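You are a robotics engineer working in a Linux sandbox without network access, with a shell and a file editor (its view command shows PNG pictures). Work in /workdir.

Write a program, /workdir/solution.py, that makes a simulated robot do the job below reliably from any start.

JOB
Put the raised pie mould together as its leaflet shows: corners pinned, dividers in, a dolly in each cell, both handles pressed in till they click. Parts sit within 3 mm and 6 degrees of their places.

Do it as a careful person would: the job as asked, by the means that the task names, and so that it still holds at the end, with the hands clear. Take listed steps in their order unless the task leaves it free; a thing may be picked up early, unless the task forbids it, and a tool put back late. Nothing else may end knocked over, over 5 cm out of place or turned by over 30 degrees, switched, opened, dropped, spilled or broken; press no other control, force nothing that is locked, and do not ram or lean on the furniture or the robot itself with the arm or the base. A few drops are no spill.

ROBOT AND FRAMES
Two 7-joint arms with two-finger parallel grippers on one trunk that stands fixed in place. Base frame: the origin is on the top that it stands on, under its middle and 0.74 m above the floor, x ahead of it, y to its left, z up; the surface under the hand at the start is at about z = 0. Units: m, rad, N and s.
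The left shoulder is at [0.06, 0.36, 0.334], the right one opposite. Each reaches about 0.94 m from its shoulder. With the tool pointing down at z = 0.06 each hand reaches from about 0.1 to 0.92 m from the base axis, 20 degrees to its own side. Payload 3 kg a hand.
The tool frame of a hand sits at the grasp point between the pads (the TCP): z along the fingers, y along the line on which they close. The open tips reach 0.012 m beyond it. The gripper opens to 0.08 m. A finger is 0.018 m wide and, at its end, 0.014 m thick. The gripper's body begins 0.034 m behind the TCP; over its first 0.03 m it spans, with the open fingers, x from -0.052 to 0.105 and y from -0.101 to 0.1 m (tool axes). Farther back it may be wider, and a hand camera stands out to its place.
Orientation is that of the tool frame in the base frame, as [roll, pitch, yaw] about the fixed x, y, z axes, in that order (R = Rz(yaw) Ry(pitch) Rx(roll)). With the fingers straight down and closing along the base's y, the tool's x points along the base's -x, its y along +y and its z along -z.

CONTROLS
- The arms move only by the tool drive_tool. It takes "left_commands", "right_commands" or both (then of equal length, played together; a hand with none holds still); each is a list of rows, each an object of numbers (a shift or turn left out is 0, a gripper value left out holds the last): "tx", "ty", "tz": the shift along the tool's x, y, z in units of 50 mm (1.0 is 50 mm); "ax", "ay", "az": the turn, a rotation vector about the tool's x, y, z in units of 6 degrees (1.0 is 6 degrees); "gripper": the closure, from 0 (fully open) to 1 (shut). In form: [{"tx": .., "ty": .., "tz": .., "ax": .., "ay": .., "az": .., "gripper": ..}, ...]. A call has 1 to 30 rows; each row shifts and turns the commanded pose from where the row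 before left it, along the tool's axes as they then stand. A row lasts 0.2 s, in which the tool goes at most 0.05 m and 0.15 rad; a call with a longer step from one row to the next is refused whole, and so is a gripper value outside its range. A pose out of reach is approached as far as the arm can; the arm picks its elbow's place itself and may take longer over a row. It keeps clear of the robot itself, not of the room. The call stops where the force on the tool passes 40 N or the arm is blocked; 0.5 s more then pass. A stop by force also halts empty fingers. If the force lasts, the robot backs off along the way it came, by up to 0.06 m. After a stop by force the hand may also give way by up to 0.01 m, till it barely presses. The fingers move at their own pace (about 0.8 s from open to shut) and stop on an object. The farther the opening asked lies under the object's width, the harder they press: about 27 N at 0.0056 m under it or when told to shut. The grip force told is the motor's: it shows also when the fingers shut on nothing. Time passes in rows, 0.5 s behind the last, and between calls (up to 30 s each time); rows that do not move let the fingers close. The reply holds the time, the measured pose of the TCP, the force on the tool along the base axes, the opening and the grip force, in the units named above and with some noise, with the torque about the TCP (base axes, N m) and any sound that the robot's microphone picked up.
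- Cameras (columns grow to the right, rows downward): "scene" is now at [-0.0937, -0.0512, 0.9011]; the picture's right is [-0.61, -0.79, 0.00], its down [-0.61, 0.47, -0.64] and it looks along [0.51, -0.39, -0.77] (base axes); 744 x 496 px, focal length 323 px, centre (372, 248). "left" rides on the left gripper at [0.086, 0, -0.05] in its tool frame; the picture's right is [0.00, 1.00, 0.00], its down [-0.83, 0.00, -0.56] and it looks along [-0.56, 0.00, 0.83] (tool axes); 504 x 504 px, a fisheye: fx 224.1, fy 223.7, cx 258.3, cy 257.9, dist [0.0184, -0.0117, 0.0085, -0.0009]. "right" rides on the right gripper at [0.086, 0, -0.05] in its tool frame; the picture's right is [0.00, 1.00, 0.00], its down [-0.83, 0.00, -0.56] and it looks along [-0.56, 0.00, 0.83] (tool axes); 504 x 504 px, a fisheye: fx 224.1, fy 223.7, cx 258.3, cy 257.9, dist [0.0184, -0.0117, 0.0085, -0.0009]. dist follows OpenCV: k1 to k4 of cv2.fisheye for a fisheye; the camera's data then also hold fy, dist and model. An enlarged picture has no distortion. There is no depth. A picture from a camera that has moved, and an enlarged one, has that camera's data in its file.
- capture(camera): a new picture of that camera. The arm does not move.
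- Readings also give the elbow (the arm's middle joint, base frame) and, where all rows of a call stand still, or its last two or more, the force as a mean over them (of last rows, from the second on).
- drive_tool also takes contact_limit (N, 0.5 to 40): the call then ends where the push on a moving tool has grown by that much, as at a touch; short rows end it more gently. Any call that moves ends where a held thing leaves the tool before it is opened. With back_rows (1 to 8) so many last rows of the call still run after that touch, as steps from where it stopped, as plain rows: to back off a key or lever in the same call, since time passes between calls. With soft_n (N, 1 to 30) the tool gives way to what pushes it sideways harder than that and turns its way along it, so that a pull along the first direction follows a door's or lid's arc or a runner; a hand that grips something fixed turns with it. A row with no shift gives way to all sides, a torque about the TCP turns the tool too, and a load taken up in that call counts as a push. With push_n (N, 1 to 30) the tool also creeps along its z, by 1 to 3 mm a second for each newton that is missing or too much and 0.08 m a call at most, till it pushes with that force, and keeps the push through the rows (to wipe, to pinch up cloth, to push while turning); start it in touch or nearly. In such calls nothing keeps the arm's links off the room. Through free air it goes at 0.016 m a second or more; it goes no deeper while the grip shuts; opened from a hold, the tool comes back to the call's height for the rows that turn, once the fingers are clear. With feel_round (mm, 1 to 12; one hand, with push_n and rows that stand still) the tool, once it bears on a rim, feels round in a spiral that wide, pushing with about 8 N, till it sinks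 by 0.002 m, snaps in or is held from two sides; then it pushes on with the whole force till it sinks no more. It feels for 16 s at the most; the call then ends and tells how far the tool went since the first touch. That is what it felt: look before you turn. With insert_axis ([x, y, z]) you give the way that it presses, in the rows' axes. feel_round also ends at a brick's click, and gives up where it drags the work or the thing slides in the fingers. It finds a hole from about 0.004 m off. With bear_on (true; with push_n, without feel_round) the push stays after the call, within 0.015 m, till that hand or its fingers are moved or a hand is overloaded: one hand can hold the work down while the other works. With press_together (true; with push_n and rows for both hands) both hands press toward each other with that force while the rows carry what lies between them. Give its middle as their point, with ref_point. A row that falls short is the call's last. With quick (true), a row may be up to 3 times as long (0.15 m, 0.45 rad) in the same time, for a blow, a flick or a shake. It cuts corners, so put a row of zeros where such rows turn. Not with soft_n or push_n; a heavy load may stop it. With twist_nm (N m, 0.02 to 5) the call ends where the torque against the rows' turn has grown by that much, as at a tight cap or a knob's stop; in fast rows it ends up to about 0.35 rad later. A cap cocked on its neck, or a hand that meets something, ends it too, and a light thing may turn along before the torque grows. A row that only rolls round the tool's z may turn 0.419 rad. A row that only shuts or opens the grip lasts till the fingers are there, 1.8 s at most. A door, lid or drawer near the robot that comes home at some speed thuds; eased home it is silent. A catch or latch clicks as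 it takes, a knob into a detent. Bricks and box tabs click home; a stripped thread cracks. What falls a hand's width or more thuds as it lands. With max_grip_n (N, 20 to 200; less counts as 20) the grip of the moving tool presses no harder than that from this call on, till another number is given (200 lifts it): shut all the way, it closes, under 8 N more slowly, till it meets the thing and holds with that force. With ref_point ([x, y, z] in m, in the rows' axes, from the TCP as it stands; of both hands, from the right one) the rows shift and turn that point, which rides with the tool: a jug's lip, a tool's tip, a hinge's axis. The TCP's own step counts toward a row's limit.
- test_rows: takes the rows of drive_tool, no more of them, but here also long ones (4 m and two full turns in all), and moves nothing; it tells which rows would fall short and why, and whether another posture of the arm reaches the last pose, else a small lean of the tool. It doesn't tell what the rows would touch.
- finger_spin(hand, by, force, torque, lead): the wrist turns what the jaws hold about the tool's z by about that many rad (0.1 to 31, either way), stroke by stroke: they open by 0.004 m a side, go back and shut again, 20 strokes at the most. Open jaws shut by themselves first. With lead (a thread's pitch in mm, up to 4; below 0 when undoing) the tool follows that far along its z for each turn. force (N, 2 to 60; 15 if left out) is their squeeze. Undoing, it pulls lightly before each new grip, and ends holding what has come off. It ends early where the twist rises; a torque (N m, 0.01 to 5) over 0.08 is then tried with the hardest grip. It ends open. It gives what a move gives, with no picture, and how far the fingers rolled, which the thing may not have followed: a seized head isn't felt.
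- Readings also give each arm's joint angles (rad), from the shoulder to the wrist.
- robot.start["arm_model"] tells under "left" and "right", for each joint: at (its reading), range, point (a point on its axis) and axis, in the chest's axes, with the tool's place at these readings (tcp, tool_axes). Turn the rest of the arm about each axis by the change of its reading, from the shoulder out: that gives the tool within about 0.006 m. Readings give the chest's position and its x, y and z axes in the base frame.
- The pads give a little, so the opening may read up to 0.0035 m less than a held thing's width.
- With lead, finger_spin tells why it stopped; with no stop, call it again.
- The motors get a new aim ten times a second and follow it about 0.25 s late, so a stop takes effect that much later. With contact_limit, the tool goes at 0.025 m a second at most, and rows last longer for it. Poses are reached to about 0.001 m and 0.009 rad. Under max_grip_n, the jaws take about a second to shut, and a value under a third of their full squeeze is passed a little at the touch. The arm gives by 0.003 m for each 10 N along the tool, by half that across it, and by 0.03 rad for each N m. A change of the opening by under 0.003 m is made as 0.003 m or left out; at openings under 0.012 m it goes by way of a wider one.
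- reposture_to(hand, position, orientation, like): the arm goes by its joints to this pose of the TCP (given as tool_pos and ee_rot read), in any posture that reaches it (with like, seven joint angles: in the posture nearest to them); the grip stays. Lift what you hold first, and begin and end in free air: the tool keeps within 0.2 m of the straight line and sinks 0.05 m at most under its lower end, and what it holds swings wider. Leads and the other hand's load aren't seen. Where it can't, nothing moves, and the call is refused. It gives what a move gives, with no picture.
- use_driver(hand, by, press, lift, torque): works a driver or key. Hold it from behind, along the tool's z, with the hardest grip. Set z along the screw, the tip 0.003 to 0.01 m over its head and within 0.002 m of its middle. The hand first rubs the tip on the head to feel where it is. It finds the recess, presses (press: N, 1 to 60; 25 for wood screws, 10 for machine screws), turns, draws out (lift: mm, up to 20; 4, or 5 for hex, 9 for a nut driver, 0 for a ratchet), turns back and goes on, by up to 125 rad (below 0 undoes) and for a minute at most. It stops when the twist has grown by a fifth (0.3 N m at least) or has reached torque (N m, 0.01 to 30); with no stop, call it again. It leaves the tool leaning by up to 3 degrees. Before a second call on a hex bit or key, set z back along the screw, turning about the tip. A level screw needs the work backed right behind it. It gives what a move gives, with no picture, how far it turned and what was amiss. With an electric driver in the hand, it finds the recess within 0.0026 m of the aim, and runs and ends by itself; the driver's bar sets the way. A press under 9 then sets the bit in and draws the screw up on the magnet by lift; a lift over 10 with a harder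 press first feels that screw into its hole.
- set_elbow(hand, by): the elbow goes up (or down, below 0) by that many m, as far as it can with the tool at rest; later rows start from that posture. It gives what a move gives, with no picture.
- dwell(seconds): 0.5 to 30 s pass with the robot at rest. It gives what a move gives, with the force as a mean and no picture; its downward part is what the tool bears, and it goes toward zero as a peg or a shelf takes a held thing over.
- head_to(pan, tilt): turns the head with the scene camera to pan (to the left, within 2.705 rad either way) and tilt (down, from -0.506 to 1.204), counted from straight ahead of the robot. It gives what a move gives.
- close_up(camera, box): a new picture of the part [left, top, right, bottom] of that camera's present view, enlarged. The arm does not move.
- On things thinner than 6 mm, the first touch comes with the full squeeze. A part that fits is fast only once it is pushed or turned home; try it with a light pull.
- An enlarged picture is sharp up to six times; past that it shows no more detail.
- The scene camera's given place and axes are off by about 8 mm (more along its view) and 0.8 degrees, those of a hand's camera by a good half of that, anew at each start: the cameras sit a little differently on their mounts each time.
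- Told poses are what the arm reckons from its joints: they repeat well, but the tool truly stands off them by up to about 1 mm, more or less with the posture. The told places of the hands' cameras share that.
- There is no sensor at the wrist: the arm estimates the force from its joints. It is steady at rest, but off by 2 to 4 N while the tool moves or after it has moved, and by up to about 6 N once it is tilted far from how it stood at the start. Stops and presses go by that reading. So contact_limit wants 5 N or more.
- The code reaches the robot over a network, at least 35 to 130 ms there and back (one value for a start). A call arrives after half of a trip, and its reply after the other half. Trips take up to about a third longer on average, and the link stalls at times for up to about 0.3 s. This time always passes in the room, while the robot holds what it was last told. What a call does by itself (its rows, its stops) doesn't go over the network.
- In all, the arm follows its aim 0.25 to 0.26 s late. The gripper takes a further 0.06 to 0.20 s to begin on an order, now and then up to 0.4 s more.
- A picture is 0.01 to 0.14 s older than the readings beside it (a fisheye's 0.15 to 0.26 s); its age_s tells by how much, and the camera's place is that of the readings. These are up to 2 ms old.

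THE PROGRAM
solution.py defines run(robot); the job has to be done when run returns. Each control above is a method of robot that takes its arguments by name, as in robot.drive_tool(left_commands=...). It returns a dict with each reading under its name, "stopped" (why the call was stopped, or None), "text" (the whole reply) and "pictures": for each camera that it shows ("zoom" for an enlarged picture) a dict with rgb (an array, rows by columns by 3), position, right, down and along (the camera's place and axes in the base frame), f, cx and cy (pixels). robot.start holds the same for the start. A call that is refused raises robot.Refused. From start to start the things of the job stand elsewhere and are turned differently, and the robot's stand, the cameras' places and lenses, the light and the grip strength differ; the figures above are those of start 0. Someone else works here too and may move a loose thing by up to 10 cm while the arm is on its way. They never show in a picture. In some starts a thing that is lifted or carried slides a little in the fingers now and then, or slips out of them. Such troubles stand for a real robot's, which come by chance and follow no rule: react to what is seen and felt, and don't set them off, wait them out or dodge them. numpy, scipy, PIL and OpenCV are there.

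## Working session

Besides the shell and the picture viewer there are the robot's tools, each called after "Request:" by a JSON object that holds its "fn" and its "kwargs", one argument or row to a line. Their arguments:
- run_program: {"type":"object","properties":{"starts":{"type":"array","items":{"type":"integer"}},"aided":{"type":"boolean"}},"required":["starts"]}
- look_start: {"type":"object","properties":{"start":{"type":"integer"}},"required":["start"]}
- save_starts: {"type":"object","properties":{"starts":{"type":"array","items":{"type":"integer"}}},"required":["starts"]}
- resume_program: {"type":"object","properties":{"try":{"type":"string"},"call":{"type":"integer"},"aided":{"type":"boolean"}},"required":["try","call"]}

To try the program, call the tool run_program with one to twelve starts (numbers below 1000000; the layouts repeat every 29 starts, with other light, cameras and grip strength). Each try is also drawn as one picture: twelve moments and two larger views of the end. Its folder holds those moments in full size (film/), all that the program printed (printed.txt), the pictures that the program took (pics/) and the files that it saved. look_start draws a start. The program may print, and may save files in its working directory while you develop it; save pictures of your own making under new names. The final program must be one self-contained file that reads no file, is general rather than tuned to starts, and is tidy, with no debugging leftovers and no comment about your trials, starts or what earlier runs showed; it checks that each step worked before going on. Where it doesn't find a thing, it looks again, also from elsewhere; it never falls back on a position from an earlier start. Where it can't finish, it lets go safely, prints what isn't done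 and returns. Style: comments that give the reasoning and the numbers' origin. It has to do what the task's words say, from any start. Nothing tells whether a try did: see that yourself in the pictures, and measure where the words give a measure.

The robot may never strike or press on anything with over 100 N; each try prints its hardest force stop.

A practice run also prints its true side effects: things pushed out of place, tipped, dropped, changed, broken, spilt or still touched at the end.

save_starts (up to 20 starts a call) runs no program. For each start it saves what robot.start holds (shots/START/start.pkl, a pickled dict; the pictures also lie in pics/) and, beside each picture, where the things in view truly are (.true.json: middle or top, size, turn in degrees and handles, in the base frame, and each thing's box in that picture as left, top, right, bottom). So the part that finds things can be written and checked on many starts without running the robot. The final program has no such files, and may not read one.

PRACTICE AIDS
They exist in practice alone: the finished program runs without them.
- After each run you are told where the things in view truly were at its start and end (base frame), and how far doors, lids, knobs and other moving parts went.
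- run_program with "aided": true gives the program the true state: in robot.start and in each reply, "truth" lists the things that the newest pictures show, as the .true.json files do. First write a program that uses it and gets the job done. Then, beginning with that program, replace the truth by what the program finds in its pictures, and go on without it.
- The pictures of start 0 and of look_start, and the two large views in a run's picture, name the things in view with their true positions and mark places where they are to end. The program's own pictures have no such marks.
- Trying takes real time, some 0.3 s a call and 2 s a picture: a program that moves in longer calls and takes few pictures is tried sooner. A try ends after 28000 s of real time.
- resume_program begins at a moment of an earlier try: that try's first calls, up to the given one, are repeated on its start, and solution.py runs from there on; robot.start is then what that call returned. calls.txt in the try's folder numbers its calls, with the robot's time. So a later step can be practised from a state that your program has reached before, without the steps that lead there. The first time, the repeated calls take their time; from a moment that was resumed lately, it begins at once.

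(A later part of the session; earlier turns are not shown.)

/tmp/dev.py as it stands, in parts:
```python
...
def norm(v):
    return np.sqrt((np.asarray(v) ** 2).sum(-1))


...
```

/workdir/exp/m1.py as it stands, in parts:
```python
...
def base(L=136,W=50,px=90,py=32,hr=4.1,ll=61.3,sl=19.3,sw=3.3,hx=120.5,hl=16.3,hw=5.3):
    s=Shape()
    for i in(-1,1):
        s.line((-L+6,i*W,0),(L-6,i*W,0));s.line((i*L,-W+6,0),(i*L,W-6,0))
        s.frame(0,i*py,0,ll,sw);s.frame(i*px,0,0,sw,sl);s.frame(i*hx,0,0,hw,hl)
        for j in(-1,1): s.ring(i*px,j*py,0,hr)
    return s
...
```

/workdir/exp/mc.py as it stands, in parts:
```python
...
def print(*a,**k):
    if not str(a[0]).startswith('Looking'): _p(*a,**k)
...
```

Request:
{"fn": "run_program", "kwargs": {
  "starts": [230,231,232,233,234,235,236,237,238,239,240,241]
}}

```text
start 230: the program ran to its end; ended at 1312 s after 652 calls; force stops 0; side effects: none; picture: runs/064_start230/film.png
truly, at the start (base frame, m): mould base middle [0.336, -0.47, 0.007], turned -172.0 degrees; long mould wall middle [0.366, -0.26, 0.044], turned -93.0 degrees; short mould wall middle [0.309, -0.201, 0.044], turned -93.0 degrees; copper divider middle [0.249, -0.197, 0.048], turned -93.0 degrees; long mould wall middle [0.426, -0.263, 0.044], turned -93.0 degrees; short mould wall middle [0.303, -0.312, 0.044], turned -93.0 degrees; copper divider middle [0.243, -0.309, 0.048], turned -93.0 degrees; corner pin middle [0.33, -0.691, 0.048], turned -95.0 degrees; corner pin middle [0.325, -0.733, 0.048], turned -95.0 degrees; corner pin middle [0.376, -0.694, 0.048], turned -95.0 degrees; corner pin middle [0.371, -0.737, 0.048], turned -95.0 degrees; pie dolly middle [0.36, -0.828, 0.045], turned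 180.0 degrees; pie dolly middle [0.186, -0.665, 0.045], turned -50.0 degrees; pie dolly middle [0.095, -0.669, 0.045], turned 18.0 degrees; mould handle middle [0.287, -0.667, 0.043], turned -5.0 degrees; mould handle middle [0.28, -0.748, 0.043], turned -5.0 degrees
truly, at the end (base frame, m): mould base middle [0.353, -0.51, 0.007], turned -171.0 degrees; long mould wall middle [0.358, -0.541, 0.04], turned -172.0 degrees; short mould wall middle [0.443, -0.497, 0.04], turned 99.0 degrees; copper divider middle [0.383, -0.506, 0.053], turned 98.0 degrees; long mould wall middle [0.349, -0.479, 0.04], turned 8.0 degrees; short mould wall middle [0.265, -0.524, 0.04], turned 98.0 degrees; copper divider middle [0.325, -0.515, 0.053], turned 98.0 degrees; corner pin middle [0.448, -0.528, 0.049], turned -43.0 degrees; corner pin middle [0.269, -0.555, 0.049], turned 31.0 degrees; corner pin middle [0.438, -0.466, 0.049], turned -38.0 degrees; corner pin middle [0.26, -0.492, 0.049], turned -149.0 degrees; pie dolly middle [0.295, -0.519, 0.059], turned -82.0 degrees; pie dolly middle [0.412, -0.501, 0.059], turned 98.0 degrees; pie dolly middle [0.354, -0.51, 0.059], turned 98.0 degrees; mould handle middle [0.472, -0.492, 0.025], turned 8.0 degrees; mould handle middle [0.235, -0.528, 0.025], turned -172.0 degrees
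Looking again, because the dolly has slipped out of the fingers.
Looking again, because the dolly has slipped out of the fingers.
Looking again, because a part has slipped out of the fingers.
Looking again, because the handle has slipped out of the fingers.
The mould is together: every part is in its place and both handles have clicked.

start 231: the program ran to its end; ended at 740 s after 430 calls; force stops 0; side effects: none; picture: runs/064_start231/film.png
truly, at the start (base frame, m): mould base middle [0.411, -0.408, 0.007], turned -76.0 degrees; long mould wall middle [0.298, -0.136, 0.044], turned -90.0 degrees; short mould wall middle [0.237, -0.08, 0.044], turned -90.0 degrees; copper divider middle [0.177, -0.081, 0.048], turned -90.0 degrees; long mould wall middle [0.358, -0.136, 0.044], turned -90.0 degrees; short mould wall middle [0.238, -0.192, 0.044], turned -90.0 degrees; copper divider middle [0.178, -0.193, 0.048], turned -90.0 degrees; corner pin middle [0.421, -0.656, 0.048], turned -73.0 degrees; corner pin middle [0.432, -0.697, 0.048], turned -73.0 degrees; corner pin middle [0.465, -0.641, 0.048], turned -73.0 degrees; corner pin middle [0.477, -0.683, 0.048], turned -73.0 degrees; pie dolly middle [0.255, -0.687, 0.045], turned 104.0 degrees; pie dolly middle [0.119, -0.562, 0.045], turned 40.0 degrees; pie dolly middle [0.249, -0.363, 0.045], turned 105.0 degrees; mould handle middle [0.372, -0.65, 0.043], turned 17.0 degrees; mould handle middle [0.396, -0.728, 0.043], turned 17.0 degrees
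truly, at the end (base frame, m): mould base middle [0.41, -0.408, 0.007], turned -76.0 degrees; long mould wall middle [0.441, -0.4, 0.04], turned -76.0 degrees; short mould wall middle [0.432, -0.496, 0.04], turned -167.0 degrees; copper divider middle [0.417, -0.437, 0.053], turned -166.0 degrees; long mould wall middle [0.379, -0.416, 0.04], turned 104.0 degrees; short mould wall middle [0.388, -0.321, 0.04], turned -166.0 degrees; copper divider middle [0.403, -0.381, 0.053], turned -166.0 degrees; corner pin middle [0.401, -0.503, 0.049], turned -31.0 degrees; corner pin middle [0.358, -0.329, 0.049], turned -97.0 degrees; corner pin middle [0.464, -0.488, 0.049], turned -38.0 degrees; corner pin middle [0.419, -0.314, 0.049], turned -99.0 degrees; pie dolly middle [0.395, -0.35, 0.059], turned 14.0 degrees; pie dolly middle [0.411, -0.409, 0.059], turned -166.0 degrees; pie dolly middle [0.424, -0.465, 0.059], turned 14.0 degrees; mould handle middle [0.439, -0.525, 0.025], turned 104.0 degrees; mould handle middle [0.382, -0.292, 0.025], turned 104.0 degrees
Looking again, because the dolly is not where it was.
The mould is together: every part is in its place and both handles have clicked.

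start 232: the program ran to its end; ended at 717 s after 420 calls; force stops 0; side effects: none; picture: runs/064_start232/film.png
truly, at the start (base frame, m): mould base middle [0.377, -0.489, 0.007], turned -89.0 degrees; long mould wall middle [0.344, -0.222, 0.044], turned -85.0 degrees; short mould wall middle [0.279, -0.172, 0.044], turned -85.0 degrees; copper divider middle [0.22, -0.177, 0.048], turned -85.0 degrees; long mould wall middle [0.404, -0.216, 0.044], turned -85.0 degrees; short mould wall middle [0.29, -0.283, 0.044], turned -85.0 degrees; copper divider middle [0.23, -0.289, 0.048], turned -85.0 degrees; corner pin middle [0.414, -0.726, 0.048], turned -127.0 degrees; corner pin middle [0.388, -0.76, 0.048], turned -127.0 degrees; corner pin middle [0.452, -0.753, 0.048], turned -127.0 degrees; corner pin middle [0.425, -0.787, 0.048], turned -127.0 degrees; pie dolly middle [0.102, -0.633, 0.045], turned 110.0 degrees; pie dolly middle [0.202, -0.64, 0.045], turned -52.0 degrees; pie dolly middle [0.152, -0.485, 0.045], turned -137.0 degrees; mould handle middle [0.39, -0.683, 0.043], turned -37.0 degrees; mould handle middle [0.341, -0.749, 0.043], turned -37.0 degrees
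truly, at the end (base frame, m): mould base middle [0.377, -0.489, 0.007], turned -89.0 degrees; long mould wall middle [0.344, -0.489, 0.04], turned 91.0 degrees; short mould wall middle [0.379, -0.579, 0.04], turned -179.0 degrees; copper divider middle [0.377, -0.518, 0.053], turned -179.0 degrees; long mould wall middle [0.409, -0.488, 0.04], turned -89.0 degrees; short mould wall middle [0.375, -0.399, 0.04], turned 1.0 degrees; copper divider middle [0.376, -0.46, 0.053], turned -179.0 degrees; corner pin middle [0.411, -0.578, 0.049], turned -132.0 degrees; corner pin middle [0.407, -0.399, 0.049], turned -110.0 degrees; corner pin middle [0.347, -0.579, 0.049], turned -92.0 degrees; corner pin middle [0.343, -0.4, 0.049], turned -157.0 degrees; pie dolly middle [0.376, -0.488, 0.059], turned 91.0 degrees; pie dolly middle [0.376, -0.43, 0.059], turned 1.0 degrees; pie dolly middle [0.378, -0.548, 0.059], turned -179.0 degrees; mould handle middle [0.379, -0.609, 0.025], turned -89.0 degrees; mould handle middle [0.374, -0.369, 0.025], turned -89.0 degrees
The mould is together: every part is in its place and both handles have clicked.

start 233: the program ran to its end; ended at 648 s after 395 calls; force stops 0; side effects: none; picture: runs/064_start233/film.png
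truly, at the start (base frame, m): mould base middle [0.355, -0.305, 0.007], turned -56.0 degrees; long mould wall middle [0.308, -0.034, 0.044], turned -84.0 degrees; short mould wall middle [0.242, 0.015, 0.044], turned -84.0 degrees; copper divider middle [0.182, 0.009, 0.048], turned -84.0 degrees; long mould wall middle [0.367, -0.028, 0.044], turned -84.0 degrees; short mould wall middle [0.254, -0.096, 0.044], turned -84.0 degrees; copper divider middle [0.194, -0.103, 0.048], turned -84.0 degrees; corner pin middle [0.413, -0.517, 0.048], turned -97.0 degrees; corner pin middle [0.406, -0.56, 0.048], turned -97.0 degrees; corner pin middle [0.459, -0.522, 0.048], turned -97.0 degrees; corner pin middle [0.452, -0.565, 0.048], turned -97.0 degrees; pie dolly middle [0.162, -0.477, 0.045], turned -51.0 degrees; pie dolly middle [0.183, -0.216, 0.045], turned -91.0 degrees; pie dolly middle [0.28, -0.498, 0.045], turned -155.0 degrees; mould handle middle [0.37, -0.492, 0.043], turned -7.0 degrees; mould handle middle [0.36, -0.573, 0.043], turned -7.0 degrees
truly, at the end (base frame, m): mould base middle [0.355, -0.305, 0.007], turned -56.0 degrees; long mould wall middle [0.329, -0.323, 0.04], turned 124.0 degrees; short mould wall middle [0.406, -0.38, 0.04], turned -146.0 degrees; copper divider middle [0.372, -0.33, 0.053], turned -146.0 degrees; long mould wall middle [0.382, -0.287, 0.04], turned -56.0 degrees; short mould wall middle [0.305, -0.23, 0.04], turned -145.0 degrees; copper divider middle [0.34, -0.281, 0.053], turned -146.0 degrees; corner pin middle [0.433, -0.362, 0.049], turned -101.0 degrees; corner pin middle [0.331, -0.212, 0.049], turned -57.0 degrees; corner pin middle [0.379, -0.398, 0.049], turned -56.0 degrees; corner pin middle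 [0.279, -0.248, 0.049], turned -100.0 degrees; pie dolly middle [0.355, -0.306, 0.059], turned -56.0 degrees; pie dolly middle [0.389, -0.354, 0.059], turned 124.0 degrees; pie dolly middle [0.323, -0.256, 0.059], turned -56.0 degrees; mould handle middle [0.422, -0.405, 0.025], turned -56.0 degrees; mould handle middle [0.288, -0.205, 0.025], turned -56.0 degrees
The mould is together: every part is in its place and both handles have clicked.

start 234: the program ran to its end; ended at 808 s after 461 calls; force stops 0; side effects: none; picture: runs/064_start234/film.png
truly, at the start (base frame, m): mould base middle [0.153, -0.625, 0.007], turned -166.0 degrees; long mould wall middle [0.383, -0.135, 0.044], turned -85.0 degrees; short mould wall middle [0.319, -0.084, 0.044], turned -85.0 degrees; copper divider middle [0.259, -0.089, 0.048], turned -85.0 degrees; long mould wall middle [0.443, -0.13, 0.044], turned -85.0 degrees; short mould wall middle [0.328, -0.196, 0.044], turned -85.0 degrees; copper divider middle [0.268, -0.201, 0.048], turned -85.0 degrees; corner pin middle [0.385, -0.641, 0.048], turned -97.0 degrees; corner pin middle [0.379, -0.683, 0.048], turned -97.0 degrees; corner pin middle [0.432, -0.645, 0.048], turned -97.0 degrees; corner pin middle [0.425, -0.689, 0.048], turned -97.0 degrees; pie dolly middle [0.549, -0.694, 0.045], turned -147.0 degrees; pie dolly middle [0.262, -0.419, 0.045], turned -122.0 degrees; pie dolly middle [0.352, -0.449, 0.045], turned 111.0 degrees; mould handle middle [0.343, -0.616, 0.043], turned -7.0 degrees; mould handle middle [0.333, -0.697, 0.043], turned -7.0 degrees
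truly, at the end (base frame, m): mould base middle [0.153, -0.625, 0.007], turned -166.0 degrees; long mould wall middle [0.145, -0.594, 0.04], turned 14.0 degrees; short mould wall middle [0.24, -0.603, 0.04], turned 104.0 degrees; copper divider middle [0.18, -0.618, 0.053], turned 104.0 degrees; long mould wall middle [0.161, -0.656, 0.04], turned -166.0 degrees; short mould wall middle [0.066, -0.647, 0.04], turned 104.0 degrees; copper divider middle [0.124, -0.632, 0.053], turned 104.0 degrees; corner pin middle [0.248, -0.634, 0.049], turned -120.0 degrees; corner pin middle [0.232, -0.572, 0.049], turned -161.0 degrees; corner pin middle [0.074, -0.679, 0.049], turned -145.0 degrees; corner pin middle [0.058, -0.617, 0.049], turned 172.0 degrees; pie dolly middle [0.153, -0.626, 0.059], turned -76.0 degrees; pie dolly middle [0.21, -0.612, 0.059], turned -75.0 degrees; pie dolly middle [0.096, -0.64, 0.059], turned 105.0 degrees; mould handle middle [0.269, -0.596, 0.025], turned 14.0 degrees; mould handle middle [0.037, -0.655, 0.025], turned -166.0 degrees
The mould is together: every part is in its place and both handles have clicked.

start 235: the program ran to its end; ended at 715 s after 414 calls; force stops 0; side effects: none; picture: runs/064_start235/film.png
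truly, at the start (base frame, m): mould base middle [0.329, -0.203, 0.007], turned -90.0 degrees; long mould wall middle [0.419, 0.056, 0.044], turned -95.0 degrees; short mould wall middle [0.364, 0.117, 0.044], turned -95.0 degrees; copper divider middle [0.304, 0.122, 0.048], turned -95.0 degrees; long mould wall middle [0.479, 0.051, 0.044], turned -95.0 degrees; short mould wall middle [0.355, 0.005, 0.044], turned -95.0 degrees; copper divider middle [0.295, 0.01, 0.048], turned -95.0 degrees; corner pin middle [0.399, -0.455, 0.048], turned -104.0 degrees; corner pin middle [0.387, -0.496, 0.048], turned -104.0 degrees; corner pin middle [0.444, -0.465, 0.048], turned -104.0 degrees; corner pin middle [0.432, -0.507, 0.048], turned -104.0 degrees; pie dolly middle [0.225, -0.194, 0.045], turned -104.0 degrees; pie dolly middle [0.459, -0.29, 0.045], turned 165.0 degrees; pie dolly middle [0.22, -0.497, 0.045], turned -42.0 degrees; mould handle middle [0.36, -0.425, 0.043], turned -14.0 degrees; mould handle middle [0.34, -0.504, 0.043], turned -14.0 degrees
truly, at the end (base frame, m): mould base middle [0.328, -0.203, 0.007], turned -91.0 degrees; long mould wall middle [0.36, -0.204, 0.04], turned -90.0 degrees; short mould wall middle [0.329, -0.113, 0.04], turned 179.0 degrees; copper divider middle [0.328, -0.175, 0.053], turned 179.0 degrees; long mould wall middle [0.296, -0.203, 0.04], turned 90.0 degrees; short mould wall middle [0.327, -0.293, 0.04], turned 179.0 degrees; copper divider middle [0.329, -0.232, 0.053], turned 180.0 degrees; corner pin middle [0.361, -0.113, 0.049], turned -40.0 degrees; corner pin middle [0.36, -0.293, 0.049], turned 180.0 degrees; corner pin middle [0.297, -0.113, 0.049], turned -67.0 degrees; corner pin middle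 [0.296, -0.293, 0.049], turned -90.0 degrees; pie dolly middle [0.329, -0.143, 0.059], turned -90.0 degrees; pie dolly middle [0.329, -0.203, 0.059], turned 180.0 degrees; pie dolly middle [0.326, -0.262, 0.059], turned 180.0 degrees; mould handle middle [0.329, -0.083, 0.025], turned 90.0 degrees; mould handle middle [0.327, -0.323, 0.025], turned -90.0 degrees
The mould is together: every part is in its place and both handles have clicked.

start 236: the program ran to its end; ended at 657 s after 415 calls; force stops 0; side effects: none; picture: runs/064_start236/film.png
truly, at the start (base frame, m): mould base middle [0.378, -0.201, 0.007], turned -92.0 degrees; long mould wall middle [0.261, 0.079, 0.044], turned -80.0 degrees; short mould wall middle [0.192, 0.124, 0.044], turned -80.0 degrees; copper divider middle [0.133, 0.113, 0.048], turned -80.0 degrees; long mould wall middle [0.32, 0.09, 0.044], turned -80.0 degrees; short mould wall middle [0.212, 0.014, 0.044], turned -80.0 degrees; copper divider middle [0.153, 0.003, 0.048], turned -80.0 degrees; corner pin middle [0.402, -0.405, 0.048], turned -92.0 degrees; corner pin middle [0.4, -0.449, 0.048], turned -92.0 degrees; corner pin middle [0.448, -0.406, 0.048], turned -92.0 degrees; corner pin middle [0.446, -0.449, 0.048], turned -92.0 degrees; pie dolly middle [0.105, -0.142, 0.045], turned -143.0 degrees; pie dolly middle [0.239, -0.141, 0.045], turned 30.0 degrees; pie dolly middle [0.407, -0.535, 0.045], turned 96.0 degrees; mould handle middle [0.358, -0.384, 0.043], turned -2.0 degrees; mould handle middle [0.355, -0.466, 0.043], turned -2.0 degrees
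truly, at the end (base frame, m): mould base middle [0.378, -0.2, 0.007], turned -92.0 degrees; long mould wall middle [0.346, -0.199, 0.04], turned 88.0 degrees; short mould wall middle [0.382, -0.11, 0.04], turned 178.0 degrees; copper divider middle [0.379, -0.171, 0.053], turned 178.0 degrees; long mould wall middle [0.41, -0.201, 0.04], turned -92.0 degrees; short mould wall middle [0.375, -0.29, 0.04], turned -2.0 degrees; copper divider middle [0.377, -0.229, 0.053], turned 178.0 degrees; corner pin middle [0.413, -0.111, 0.049], turned -46.0 degrees; corner pin middle [0.407, -0.291, 0.049], turned -92.0 degrees; corner pin middle [0.35, -0.109, 0.049], turned -73.0 degrees; corner pin middle [0.343, -0.289, 0.049], turned -92.0 degrees; pie dolly middle [0.378, -0.2, 0.059], turned 88.0 degrees; pie dolly middle [0.381, -0.141, 0.059], turned 88.0 degrees; pie dolly middle [0.376, -0.26, 0.059], turned -91.0 degrees; mould handle middle [0.382, -0.08, 0.025], turned 88.0 degrees; mould handle middle [0.374, -0.32, 0.025], turned -92.0 degrees
The mould is together: every part is in its place and both handles have clicked.

start 237: the program ran to its end; ended at 679 s after 411 calls; force stops 0; side effects: none; picture: runs/064_start237/film.png
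truly, at the start (base frame, m): mould base middle [0.33, -0.205, 0.007], turned -90.0 degrees; long mould wall middle [0.409, 0.062, 0.044], turned -94.0 degrees; short mould wall middle [0.353, 0.123, 0.044], turned -94.0 degrees; copper divider middle [0.293, 0.127, 0.048], turned -94.0 degrees; long mould wall middle [0.468, 0.057, 0.044], turned -94.0 degrees; short mould wall middle [0.344, 0.011, 0.044], turned -94.0 degrees; copper divider middle [0.285, 0.016, 0.048], turned -94.0 degrees; corner pin middle [0.374, -0.464, 0.048], turned -97.0 degrees; corner pin middle [0.368, -0.507, 0.048], turned -97.0 degrees; corner pin middle [0.42, -0.469, 0.048], turned -97.0 degrees; corner pin middle [0.414, -0.512, 0.048], turned -97.0 degrees; pie dolly middle [0.199, -0.164, 0.045], turned 170.0 degrees; pie dolly middle [0.203, -0.236, 0.045], turned -117.0 degrees; pie dolly middle [0.239, -0.477, 0.045], turned 109.0 degrees; mould handle middle [0.332, -0.44, 0.043], turned -7.0 degrees; mould handle middle [0.322, -0.521, 0.043], turned -7.0 degrees
truly, at the end (base frame, m): mould base middle [0.33, -0.205, 0.007], turned -90.0 degrees; long mould wall middle [0.362, -0.204, 0.04], turned -90.0 degrees; short mould wall middle [0.33, -0.114, 0.04], turned -180.0 degrees; copper divider middle [0.33, -0.175, 0.053], turned 180.0 degrees; long mould wall middle [0.298, -0.204, 0.04], turned 90.0 degrees; short mould wall middle [0.33, -0.294, 0.04], turned 180.0 degrees; copper divider middle [0.329, -0.233, 0.053], turned 180.0 degrees; corner pin middle [0.362, -0.114, 0.049], turned -45.0 degrees; corner pin middle [0.361, -0.294, 0.049], turned -136.0 degrees; corner pin middle [0.298, -0.114, 0.049], turned -70.0 degrees; corner pin middle [0.298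, -0.294, 0.049], turned -159.0 degrees; pie dolly middle [0.33, -0.144, 0.059], turned -180.0 degrees; pie dolly middle [0.33, -0.204, 0.059], turned 90.0 degrees; pie dolly middle [0.33, -0.267, 0.059], turned -1.0 degrees; mould handle middle [0.33, -0.085, 0.025], turned 90.0 degrees; mould handle middle [0.329, -0.325, 0.025], turned -90.0 degrees
The mould is together: every part is in its place and both handles have clicked.

start 238: the program ran to its end; ended at 870 s after 480 calls; force stops 0; side effects: none; picture: runs/064_start238/film.png
truly, at the start (base frame, m): mould base middle [0.401, -0.21, 0.007], turned 104.0 degrees; long mould wall middle [0.34, 0.084, 0.044], turned -76.0 degrees; short mould wall middle [0.268, 0.124, 0.044], turned -76.0 degrees; copper divider middle [0.21, 0.109, 0.048], turned -76.0 degrees; long mould wall middle [0.398, 0.099, 0.044], turned -76.0 degrees; short mould wall middle [0.296, 0.015, 0.044], turned -76.0 degrees; copper divider middle [0.238, 0.0, 0.048], turned -76.0 degrees; corner pin middle [0.412, -0.457, 0.048], turned -80.0 degrees; corner pin middle [0.419, -0.499, 0.048], turned -80.0 degrees; corner pin middle [0.458, -0.447, 0.048], turned -80.0 degrees; corner pin middle [0.465, -0.491, 0.048], turned -80.0 degrees; pie dolly middle [0.237, -0.423, 0.045], turned 78.0 degrees; pie dolly middle [0.255, -0.322, 0.045], turned 46.0 degrees; pie dolly middle [0.143, -0.476, 0.045], turned -23.0 degrees; mould handle middle [0.365, -0.445, 0.043], turned 10.0 degrees; mould handle middle [0.379, -0.526, 0.043], turned 10.0 degrees
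truly, at the end (base frame, m): mould base middle [0.404, -0.222, 0.007], turned 105.0 degrees; long mould wall middle [0.373, -0.231, 0.04], turned 105.0 degrees; short mould wall middle [0.382, -0.135, 0.04], turned -165.0 degrees; copper divider middle [0.396, -0.194, 0.053], turned -165.0 degrees; long mould wall middle [0.436, -0.214, 0.04], turned -75.0 degrees; short mould wall middle [0.427, -0.309, 0.04], turned -165.0 degrees; copper divider middle [0.412, -0.25, 0.053], turned -165.0 degrees; corner pin middle [0.458, -0.301, 0.049], turned -32.0 degrees; corner pin middle [0.396, -0.318, 0.049], turned -117.0 degrees; corner pin middle [0.412, -0.127, 0.049], turned -23.0 degrees; corner pin middle [0.351, -0.144, 0.049], turned -24.0 degrees; pie dolly middle [0.405, -0.223, 0.059], turned 14.0 degrees; pie dolly middle [0.39, -0.165, 0.059], turned 105.0 degrees; pie dolly middle [0.419, -0.281, 0.059], turned -75.0 degrees; mould handle middle [0.374, -0.106, 0.025], turned 105.0 degrees; mould handle middle [0.435, -0.338, 0.025], turned 105.0 degrees
Looking again, because the fingers met something at the dolly.
The mould is together: every part is in its place and both handles have clicked.

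start 239: the program ran to its end; ended at 791 s after 430 calls; force stops 0; side effects: none; picture: runs/064_start239/film.png
truly, at the start (base frame, m): mould base middle [0.276, -0.459, 0.007], turned 81.0 degrees; long mould wall middle [0.421, -0.099, 0.044], turned -91.0 degrees; short mould wall middle [0.362, -0.042, 0.044], turned -91.0 degrees; copper divider middle [0.302, -0.041, 0.048], turned -91.0 degrees; long mould wall middle [0.481, -0.1, 0.044], turned -91.0 degrees; short mould wall middle [0.36, -0.154, 0.044], turned -91.0 degrees; copper divider middle [0.3, -0.153, 0.048], turned -91.0 degrees; corner pin middle [0.435, -0.582, 0.048], turned -85.0 degrees; corner pin middle [0.438, -0.625, 0.048], turned -85.0 degrees; corner pin middle [0.481, -0.577, 0.048], turned -85.0 degrees; corner pin middle [0.484, -0.621, 0.048], turned -85.0 degrees; pie dolly middle [0.14, -0.477, 0.045], turned 169.0 degrees; pie dolly middle [0.459, -0.349, 0.045], turned 58.0 degrees; pie dolly middle [0.14, -0.557, 0.045], turned 161.0 degrees; mould handle middle [0.388, -0.567, 0.043], turned 5.0 degrees; mould handle middle [0.396, -0.648, 0.043], turned 5.0 degrees
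truly, at the end (base frame, m): mould base middle [0.275, -0.459, 0.007], turned 81.0 degrees; long mould wall middle [0.306, -0.464, 0.04], turned -99.0 degrees; short mould wall middle [0.26, -0.548, 0.04], turned 171.0 degrees; copper divider middle [0.269, -0.487, 0.053], turned 171.0 degrees; long mould wall middle [0.243, -0.454, 0.04], turned 81.0 degrees; short mould wall middle [0.289, -0.37, 0.04], turned 170.0 degrees; copper divider middle [0.278, -0.43, 0.053], turned 171.0 degrees; corner pin middle [0.32, -0.375, 0.049], turned -144.0 degrees; corner pin middle [0.258, -0.364, 0.049], turned -122.0 degrees; corner pin middle [0.292, -0.553, 0.049], turned -146.0 degrees; corner pin middle [0.229, -0.543, 0.049], turned -144.0 degrees; pie dolly middle [0.284, -0.401, 0.059], turned -99.0 degrees; pie dolly middle [0.265, -0.516, 0.059], turned -9.0 degrees; pie dolly middle [0.274, -0.458, 0.059], turned 171.0 degrees; mould handle middle [0.255, -0.577, 0.025], turned -99.0 degrees; mould handle middle [0.294, -0.34, 0.025], turned -99.0 degrees
The mould is together: every part is in its place and both handles have clicked.

start 240: the program ran to its end; ended at 907 s after 502 calls; force stops 0; side effects: none; picture: runs/064_start240/film.png
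truly, at the start (base frame, m): mould base middle [0.277, -0.462, 0.007], turned -5.0 degrees; long mould wall middle [0.286, -0.164, 0.044], turned -77.0 degrees; short mould wall middle [0.215, -0.123, 0.044], turned -77.0 degrees; copper divider middle [0.157, -0.136, 0.048], turned -77.0 degrees; long mould wall middle [0.345, -0.15, 0.044], turned -77.0 degrees; short mould wall middle [0.24, -0.232, 0.044], turned -77.0 degrees; copper divider middle [0.182, -0.245, 0.048], turned -77.0 degrees; corner pin middle [0.424, -0.619, 0.048], turned -78.0 degrees; corner pin middle [0.432, -0.661, 0.048], turned -78.0 degrees; corner pin middle [0.469, -0.608, 0.048], turned -78.0 degrees; corner pin middle [0.477, -0.651, 0.048], turned -78.0 degrees; pie dolly middle [0.447, -0.326, 0.045], turned -96.0 degrees; pie dolly middle [0.187, -0.609, 0.045], turned 44.0 degrees; pie dolly middle [0.298, -0.665, 0.045], turned 15.0 degrees; mould handle middle [0.376, -0.608, 0.043], turned 12.0 degrees; mould handle middle [0.393, -0.689, 0.043], turned 12.0 degrees
truly, at the end (base frame, m): mould base middle [0.365, -0.484, 0.007], turned 1.0 degrees; long mould wall middle [0.364, -0.452, 0.04], turned 1.0 degrees; short mould wall middle [0.455, -0.482, 0.04], turned 91.0 degrees; copper divider middle [0.393, -0.483, 0.053], turned 91.0 degrees; long mould wall middle [0.365, -0.516, 0.04], turned -179.0 degrees; short mould wall middle [0.274, -0.486, 0.04], turned 91.0 degrees; copper divider middle [0.335, -0.484, 0.053], turned 91.0 degrees; corner pin middle [0.454, -0.451, 0.049], turned -70.0 degrees; corner pin middle [0.273, -0.454, 0.049], turned -113.0 degrees; corner pin middle [0.454, -0.515, 0.049], turned -45.0 degrees; corner pin middle [0.274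, -0.518, 0.049], turned -158.0 degrees; pie dolly middle [0.422, -0.483, 0.059], turned -89.0 degrees; pie dolly middle [0.364, -0.485, 0.059], turned 91.0 degrees; pie dolly middle [0.305, -0.486, 0.059], turned 1.0 degrees; mould handle middle [0.485, -0.482, 0.025], turned 1.0 degrees; mould handle middle [0.245, -0.487, 0.025], turned 1.0 degrees
The mould is together: every part is in its place and both handles have clicked.

start 241: the program ran to its end; ended at 773 s after 455 calls; force stops 0; side effects: none; picture: runs/064_start241/film.png
truly, at the start (base frame, m): mould base middle [0.272, -0.398, 0.007], turned 175.0 degrees; long mould wall middle [0.351, -0.081, 0.044], turned -97.0 degrees; short mould wall middle [0.298, -0.018, 0.044], turned -97.0 degrees; copper divider middle [0.238, -0.011, 0.048], turned -97.0 degrees; long mould wall middle [0.41, -0.088, 0.044], turned -97.0 degrees; short mould wall middle [0.285, -0.13, 0.044], turned -97.0 degrees; copper divider middle [0.225, -0.122, 0.048], turned -97.0 degrees; corner pin middle [0.426, -0.525, 0.048], turned -89.0 degrees; corner pin middle [0.426, -0.568, 0.048], turned -89.0 degrees; corner pin middle [0.472, -0.523, 0.048], turned -89.0 degrees; corner pin middle [0.472, -0.567, 0.048], turned -89.0 degrees; pie dolly middle [0.189, -0.534, 0.045], turned -35.0 degrees; pie dolly middle [0.547, -0.598, 0.045], turned -131.0 degrees; pie dolly middle [0.29, -0.564, 0.045], turned -4.0 degrees; mould handle middle [0.381, -0.506, 0.043], turned 1.0 degrees; mould handle middle [0.382, -0.588, 0.043], turned 1.0 degrees
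truly, at the end (base frame, m): mould base middle [0.365, -0.361, 0.007], turned -147.0 degrees; long mould wall middle [0.383, -0.387, 0.04], turned -147.0 degrees; short mould wall middle [0.44, -0.311, 0.04], turned 123.0 degrees; copper divider middle [0.389, -0.344, 0.053], turned 124.0 degrees; long mould wall middle [0.347, -0.334, 0.04], turned 34.0 degrees; short mould wall middle [0.29, -0.41, 0.04], turned 124.0 degrees; copper divider middle [0.341, -0.376, 0.053], turned 124.0 degrees; corner pin middle [0.422, -0.284, 0.049], turned -9.0 degrees; corner pin middle [0.272, -0.384, 0.049], turned -124.0 degrees; corner pin middle [0.458, -0.337, 0.049], turned -12.0 degrees; corner pin middle [0.308, -0.436, 0.049], turned -125.0 degrees; pie dolly middle [0.415, -0.329, 0.059], turned 32.0 degrees; pie dolly middle [0.317, -0.393, 0.059], turned -57.0 degrees; pie dolly middle [0.366, -0.361, 0.059], turned 34.0 degrees; mould handle middle [0.264, -0.426, 0.025], turned 33.0 degrees; mould handle middle [0.465, -0.295, 0.025], turned 33.0 degrees
The mould is together: every part is in its place and both handles have clicked.
```

```bash
cd /workdir && ls runs/064_start237 runs/064_start237/film | head -40; ls runs/064_start237/pics | tail -5; ls tools exp | tr '\n' ' '
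```

```text
runs/064_start237:
calls.txt
film
film.png
pics
printed.txt
solution.py

runs/064_start237/film:
00_0s.png
01_39s.png
02_73s.png
03_99s.png
04_126s.png
05_158s.png
06_213s.png
07_267s.png
08_332s.png
09_412s.png
10_550s.png
11_679s.png
442_zoom.png
451_zoom.json
451_zoom.png
457_right.json
457_right.png
exp: a1.py a2.py a3.py a4.py b1.py b2.py b3.py c1.py c2.py c3.py c4.py c5.py d1.py d2.py d3.py d4.py d5.py e1.py e2.py e3.py e4.py e45.py e46.py e5.py e6.py e7.py e8.py f1.py g1.py h1.py h2.py h3.py h4.py h5.py h6.py h7.py h8.py h9.py k1.py k2.py k3.py k4.py kin.py l1.py lib.py m1.py m2.py m3.py m4.py m5.py m6.py m7.py m8.py m9.py mc.py mc32.py mount.pkl mounts2.pkl p0.py p1.py p2.py p3.py p4.py p5.py p6.py p7.py pnp.pkl r1.py r2.py rooms.pkl s0.py s1.py s2.py s3.py u1.py u2.py u3.py u4.py u5.py u6.py u7.py u8.py u9.py v1.py v2.py v3.py w1.py w10.py w11.py w12.py w13.py w14.py w15.py w16.py w17.py w2.py w3.py w4.py w5.py w6.py w7.py w8.py w9.py x10.py x11.py x5.py x6.py x7.py x8.py x9.py y1.py y2.py y3.py y4.py y5.py y6.py y7.py z1.py z2.py z3.py z4.py z5.py z6.py z7.py z8.py  tools: bs.py build.py case.py dev.py devhooks.py dr.sh ed.py ev.sh layouts.py lg.sh mo.py mock.py mont.py mv.py ortho.py plot.py rect.py resume.py rl.sh shots.py st.py state.py sv.py # notes (dev only)
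```

View /workdir/runs/064_start237/film.png

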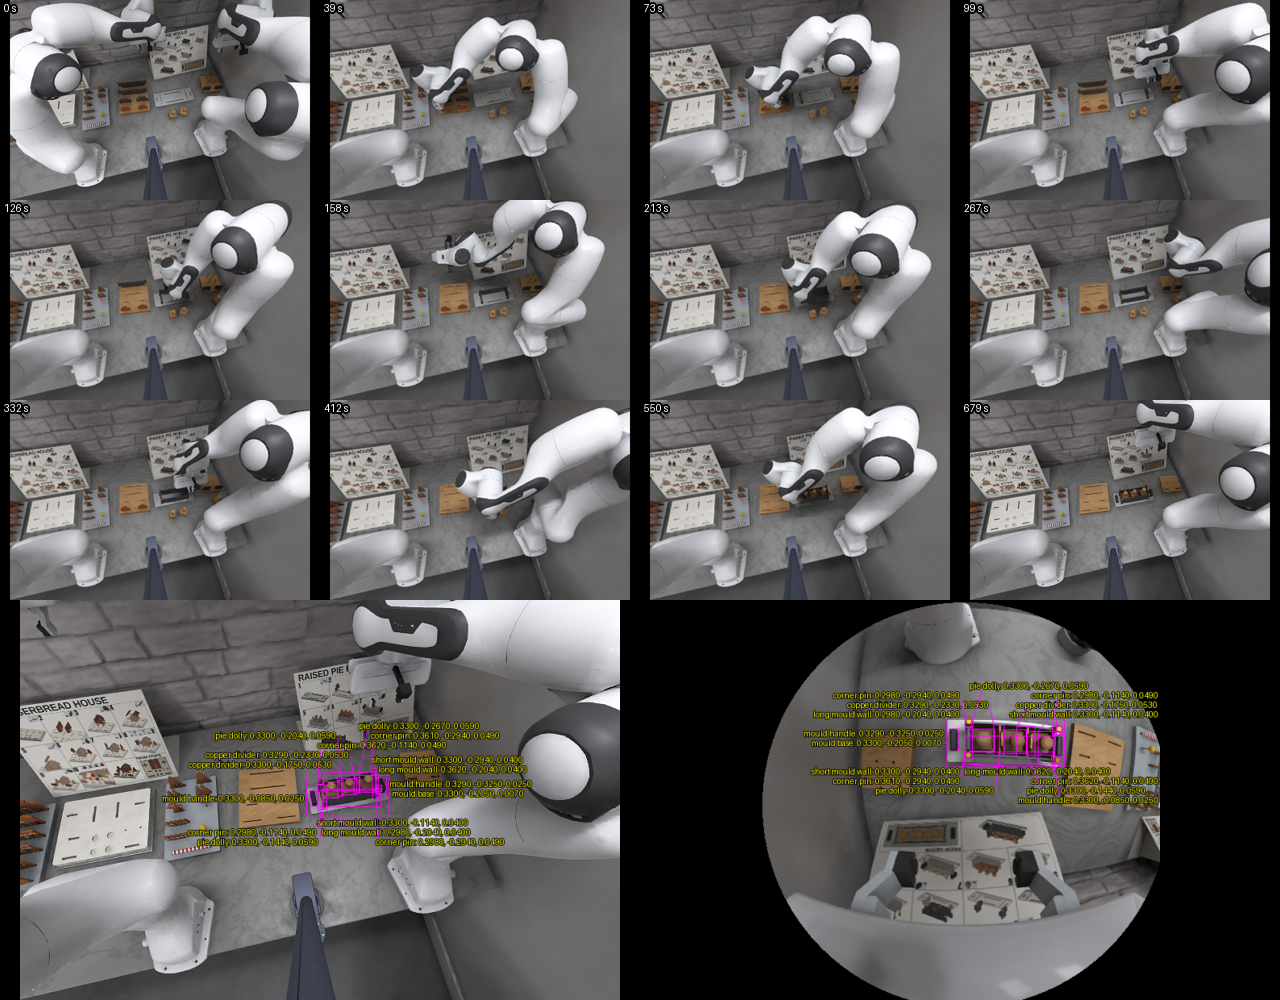

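```bash
cd /workdir && cat > exp/off064.py <<'E'
import numpy as np
# base(x,y), two handles, three dollies (mm, from the reply)
D={230:[(353,-510),(472,-492),(235,-528),(295,-519),(412,-501),(354,-510)],
231:[(410,-408),(439,-525),(382,-292),(395,-350),(411,-409),(424,-465)],
232:[(377,-489),(379,-609),(374,-369),(376,-488),(376,-430),(378,-548)],
233:[(355,-305),(422,-405),(288,-205),(355,-306),(389,-354),(323,-256)],
234:[(153,-625),(269,-596),(37,-655),(153,-626),(210,-612),(96,-640)],
235:[(328,-203),(329,-83),(327,-323),(329,-143),(329,-203),(326,-262)],
236:[(378,-200),(382,-80),(374,-320),(378,-200),(381,-141),(376,-260)],
237:[(330,-205),(330,-85),(329,-325),(330,-144),(330,-204),(330,-267)],
238:[(404,-222),(374,-106),(435,-338),(405,-223),(390,-165),(419,-281)],
239:[(275,-459),(255,-577),(294,-340),(284,-401),(265,-516),(274,-458)],
240:[(365,-484),(485,-482),(245,-487),(422,-483),(364,-485),(305,-486)],
241:[(365,-361),(264,-426),(465,-295),(415,-329),(317,-393),(366,-361)]}
def show(D):
  for s,P in D.items():
    P=np.array(P,float);c=P[:3].mean(0);u=P[1]-P[2];u/=np.linalg.norm(u);R=np.array([u,[-u[1],u[0]]])
    L=(P[3:]-c)@R.T;o=L-np.c_[np.round(L[:,0]/59)*59,0*L[:,0]]
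    print(s,L.round(1).tolist(),np.linalg.norm(o,axis=1).round(1))
if __name__=='__main__': show(D)
E
python exp/off064.py; sed -n '300,365p' runs/064_start237/calls.txt | cut -c1-150; grep -n "def draw_dolly" -A12 src/c_parts.py;  grep -n "def draw_base" -A25 src/c_parts.py
```

```text
230 [[-59.0, -0.1], [59.4, 0.1], [0.7, -0.1]] [0.1 0.4 0.7]
231 [[-60.3, -1.0], [0.8, 0.5], [58.3, -0.2]] [1.7 0.9 0.7]
232 [[-1.0, -0.6], [-59.0, 0.6], [59.0, 0.1]] [1.2 0.6 0.1]
233 [[0.8, -0.6], [59.6, 1.0], [-58.5, 0.7]] [1.  1.2 0.8]
234 [[-0.2, -0.6], [58.5, -1.1], [-58.9, -0.2]] [0.7 1.2 0.2]
235 [[60.0, -0.5], [0.0, -1.0], [-59.0, 1.5]] [1.1 1.  1.5]
236 [[0.0, 0.0], [59.1, -1.0], [-60.0, -0.0]] [0. 1. 1.]
237 [[61.0, -0.1], [1.0, -0.3], [-62.0, -0.6]] [2.  1.1 3.1]
238 [[-1.1, -0.4], [58.8, -0.6], [-60.8, 0.8]] [1.2 0.7 2. ]
239 [[-58.4, -0.2], [58.1, -0.2], [-0.5, -0.8]] [0.6 0.9 0.9]
240 [[57.0, 0.1], [-1.0, -0.6], [-60.0, -0.4]] [2.  1.2 1.1]
241 [[-59.5, 1.0], [57.6, 1.1], [-0.9, 1.0]] [1.1 1.8 1.4]
300 480.2 s drive_tool
301 481.6 s drive_tool
302 483.2 s drive_tool
303 483.3 s close_up
304 485.1 s drive_tool
305 490.8 s drive_tool
306 493.4 s reposture_to
307 493.5 s close_up
308 495.8 s drive_tool
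309 496.9 s drive_tool
310 497.0 s close_up
311 500.1 s drive_tool
312 501.0 s drive_tool
313 502.7 s drive_tool
314 504.5 s drive_tool
315 506.4 s reposture_to
316 508.5 s reposture_to
317 508.6 s close_up
318 510.3 s close_up
319 512.1 s drive_tool
320 512.9 s drive_tool
321 513.0 s close_up
322 516.0 s drive_tool
323 520.2 s drive_tool
324 520.9 s drive_tool
325 521.9 s drive_tool
326 523.3 s drive_tool
327 523.3 s close_up
328 525.2 s drive_tool
329 529.4 s drive_tool
330 531.2 s reposture_to
331 531.3 s close_up
332 533.0 s drive_tool
333 535.2 s drive_tool
334 535.2 s close_up
335 537.3 s drive_tool
336 538.8 s drive_tool
337 540.5 s drive_tool
338 542.2 s drive_tool
339 544.8 s reposture_to
340 544.8 s close_up
341 546.3 s close_up
342 549.6 s drive_tool
343 553.6 s drive_tool
344 553.6 s close_up
345 556.5 s drive_tool
346 557.6 s drive_tool
347 559.1 s drive_tool
348 559.9 s drive_tool
349 560.7 s drive_tool
350 561.5 s drive_tool
351 562.2 s drive_tool
352 563.0 s drive_tool
353 563.8 s drive_tool
354 565.2 s drive_tool
355 566.8 s drive_tool
356 566.9 s close_up
357 568.6 s drive_tool
358 599.6 s drive_tool
359 602.0 s reposture_to
360 604.1 s reposture_to
361 605.9 s reposture_to
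362 606.0 s close_up
363 608.4 s drive_tool
364 608.5 s close_up
365 610.6 s drive_tool
85:def draw_dolly():
86-    s = Shape()
87-    s.rounded(22.2, 22.2, 0.6, 51, 4.3)
88-    s.turned(0, [(8.85, 51), (8.85, 65.7)])
89-    s.turned(0, [(8.85, 65.7), (13.4, 71), (13.4, 83.7), (8.1, 89.5)])
90-    return s
91-
92-
93-def draw_handle():
94-    s = Shape()
95-    s.rounded(23.9, 7.9, 8, 38, 3.5)
96-    tab = [(13.5, 0), (15, 1.5), (15, 8)]
97-    s.plate(tab, 8)
14:def draw_base():
15-    s = draw_board(135.7, 49.85, 14)
16-    for k in (-1, 1):
17-        s.frame(0, k * 32, 14, 61.3, 3.3)
18-        s.frame(k * 90, 0, 14, 3.3, 19.3)
19-        s.frame(k * 120, 0, 14, 5.3, 16.3)
20-        s.ring(k * 90, 32, 14, 4.1)
21-        s.ring(k * 90, -32, 14, 4.1)
22-    return s
23-
24-
25-def draw_rack():
26-    s = draw_board(100, 110, 18)
27-    for k in (-1, 1):
28-        s.frame(0, 60 + k * 30, 18, 60.5, 2.4)
29-        s.frame(k * 56, -30, 18, 18.5, 2.4)
30-        s.frame(k * 56, -90, 18, 30.4, 2.1)
31-    return s
32-
33-
34-def draw_block():
35-    s = draw_board(65, 65, 32)
36-    for k in (-1, 1):
37-        s.ring(k * 22.4, -2, 32, 2.9)
38-        s.ring(k * 22.4, 43, 32, 2.9)
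39-        s.frame(k * 41, -47, 32, 15.5, 4.6)
```

```bash
cd /workdir && ls runs/064_start237/pics | grep png | tr '\n' ' ' | tail -c 700; echo; cat runs/064_start237/pics/451_zoom.json; grep -c . runs/064_start237/calls.txt; grep -c "close_up\|capture" runs/064_start237/calls.txt; cat tools/mont.py
```

```text
_zoom.png 223_zoom.png 226_zoom.png 233_zoom.png 234_zoom.png 237_zoom.png 249_zoom.png 252_zoom.png 259_zoom.png 260_zoom.png 263_zoom.png 269_zoom.png 274_zoom.png 277_zoom.png 283_zoom.png 284_zoom.png 287_zoom.png 294_zoom.png 299_zoom.png 302_zoom.png 308_zoom.png 309_zoom.png 312_zoom.png 319_zoom.png 323_zoom.png 326_zoom.png 334_zoom.png 335_zoom.png 338_zoom.png 344_zoom.png 349_zoom.png 352_zoom.png 359_zoom.png 360_zoom.png 363_zoom.png 370_zoom.png 374_zoom.png 377_zoom.png 383_zoom.png 384_zoom.png 388_zoom.png 400_zoom.png 407_zoom.png 409_zoom.png 415_zoom.png 416_zoom.png 418_zoom.png 429_zoom.png 432_zoom.png 438_zoom.png 439_zoom.png 442_zoom.png 451_zoom.png 457_right.png 
{"position": [0.3297, -0.2813, 0.1599], "right": [1.0, -0.0001, 0.0017], "down": [-0.0001, -1.0, -0.0083], "along": [0.0017, 0.0083, -1.0], "f": 909.1, "cx": 244.1, "cy": -25.0, "age_s": 0.229}410
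98
import sys
from PIL import Image, ImageDraw
# usage: mont.py cols scale files...
cols=int(sys.argv[1]); sc=float(sys.argv[2]); fs=sys.argv[3:]
ims=[Image.open(f).convert('RGB') for f in fs]
ims=[i.resize((int(i.width*sc),int(i.height*sc)),Image.LANCZOS) for i in ims]
w=max(i.width for i in ims);h=max(i.height for i in ims)
W=Image.new('RGB',(w*cols,h*((len(ims)+cols-1)//cols)))
for k,i in enumerate(ims):
    ImageDraw.Draw(i).text((3,3),fs[k].split('/')[-1],fill=(255,255,0))
    W.paste(i,(w*(k%cols),h*(k//cols)))
W.save('/workdir/view/a.png')
```

```bash
cd /workdir/runs/064_start237/pics && python /workdir/tools/mont.py 4 0.7 370_zoom.png 374_zoom.png 377_zoom.png 383_zoom.png 384_zoom.png 388_zoom.png 400_zoom.png 416_zoom.png 359_zoom.png 360_zoom.png 363_zoom.png 439_zoom.png
```

```text
(no output)
```

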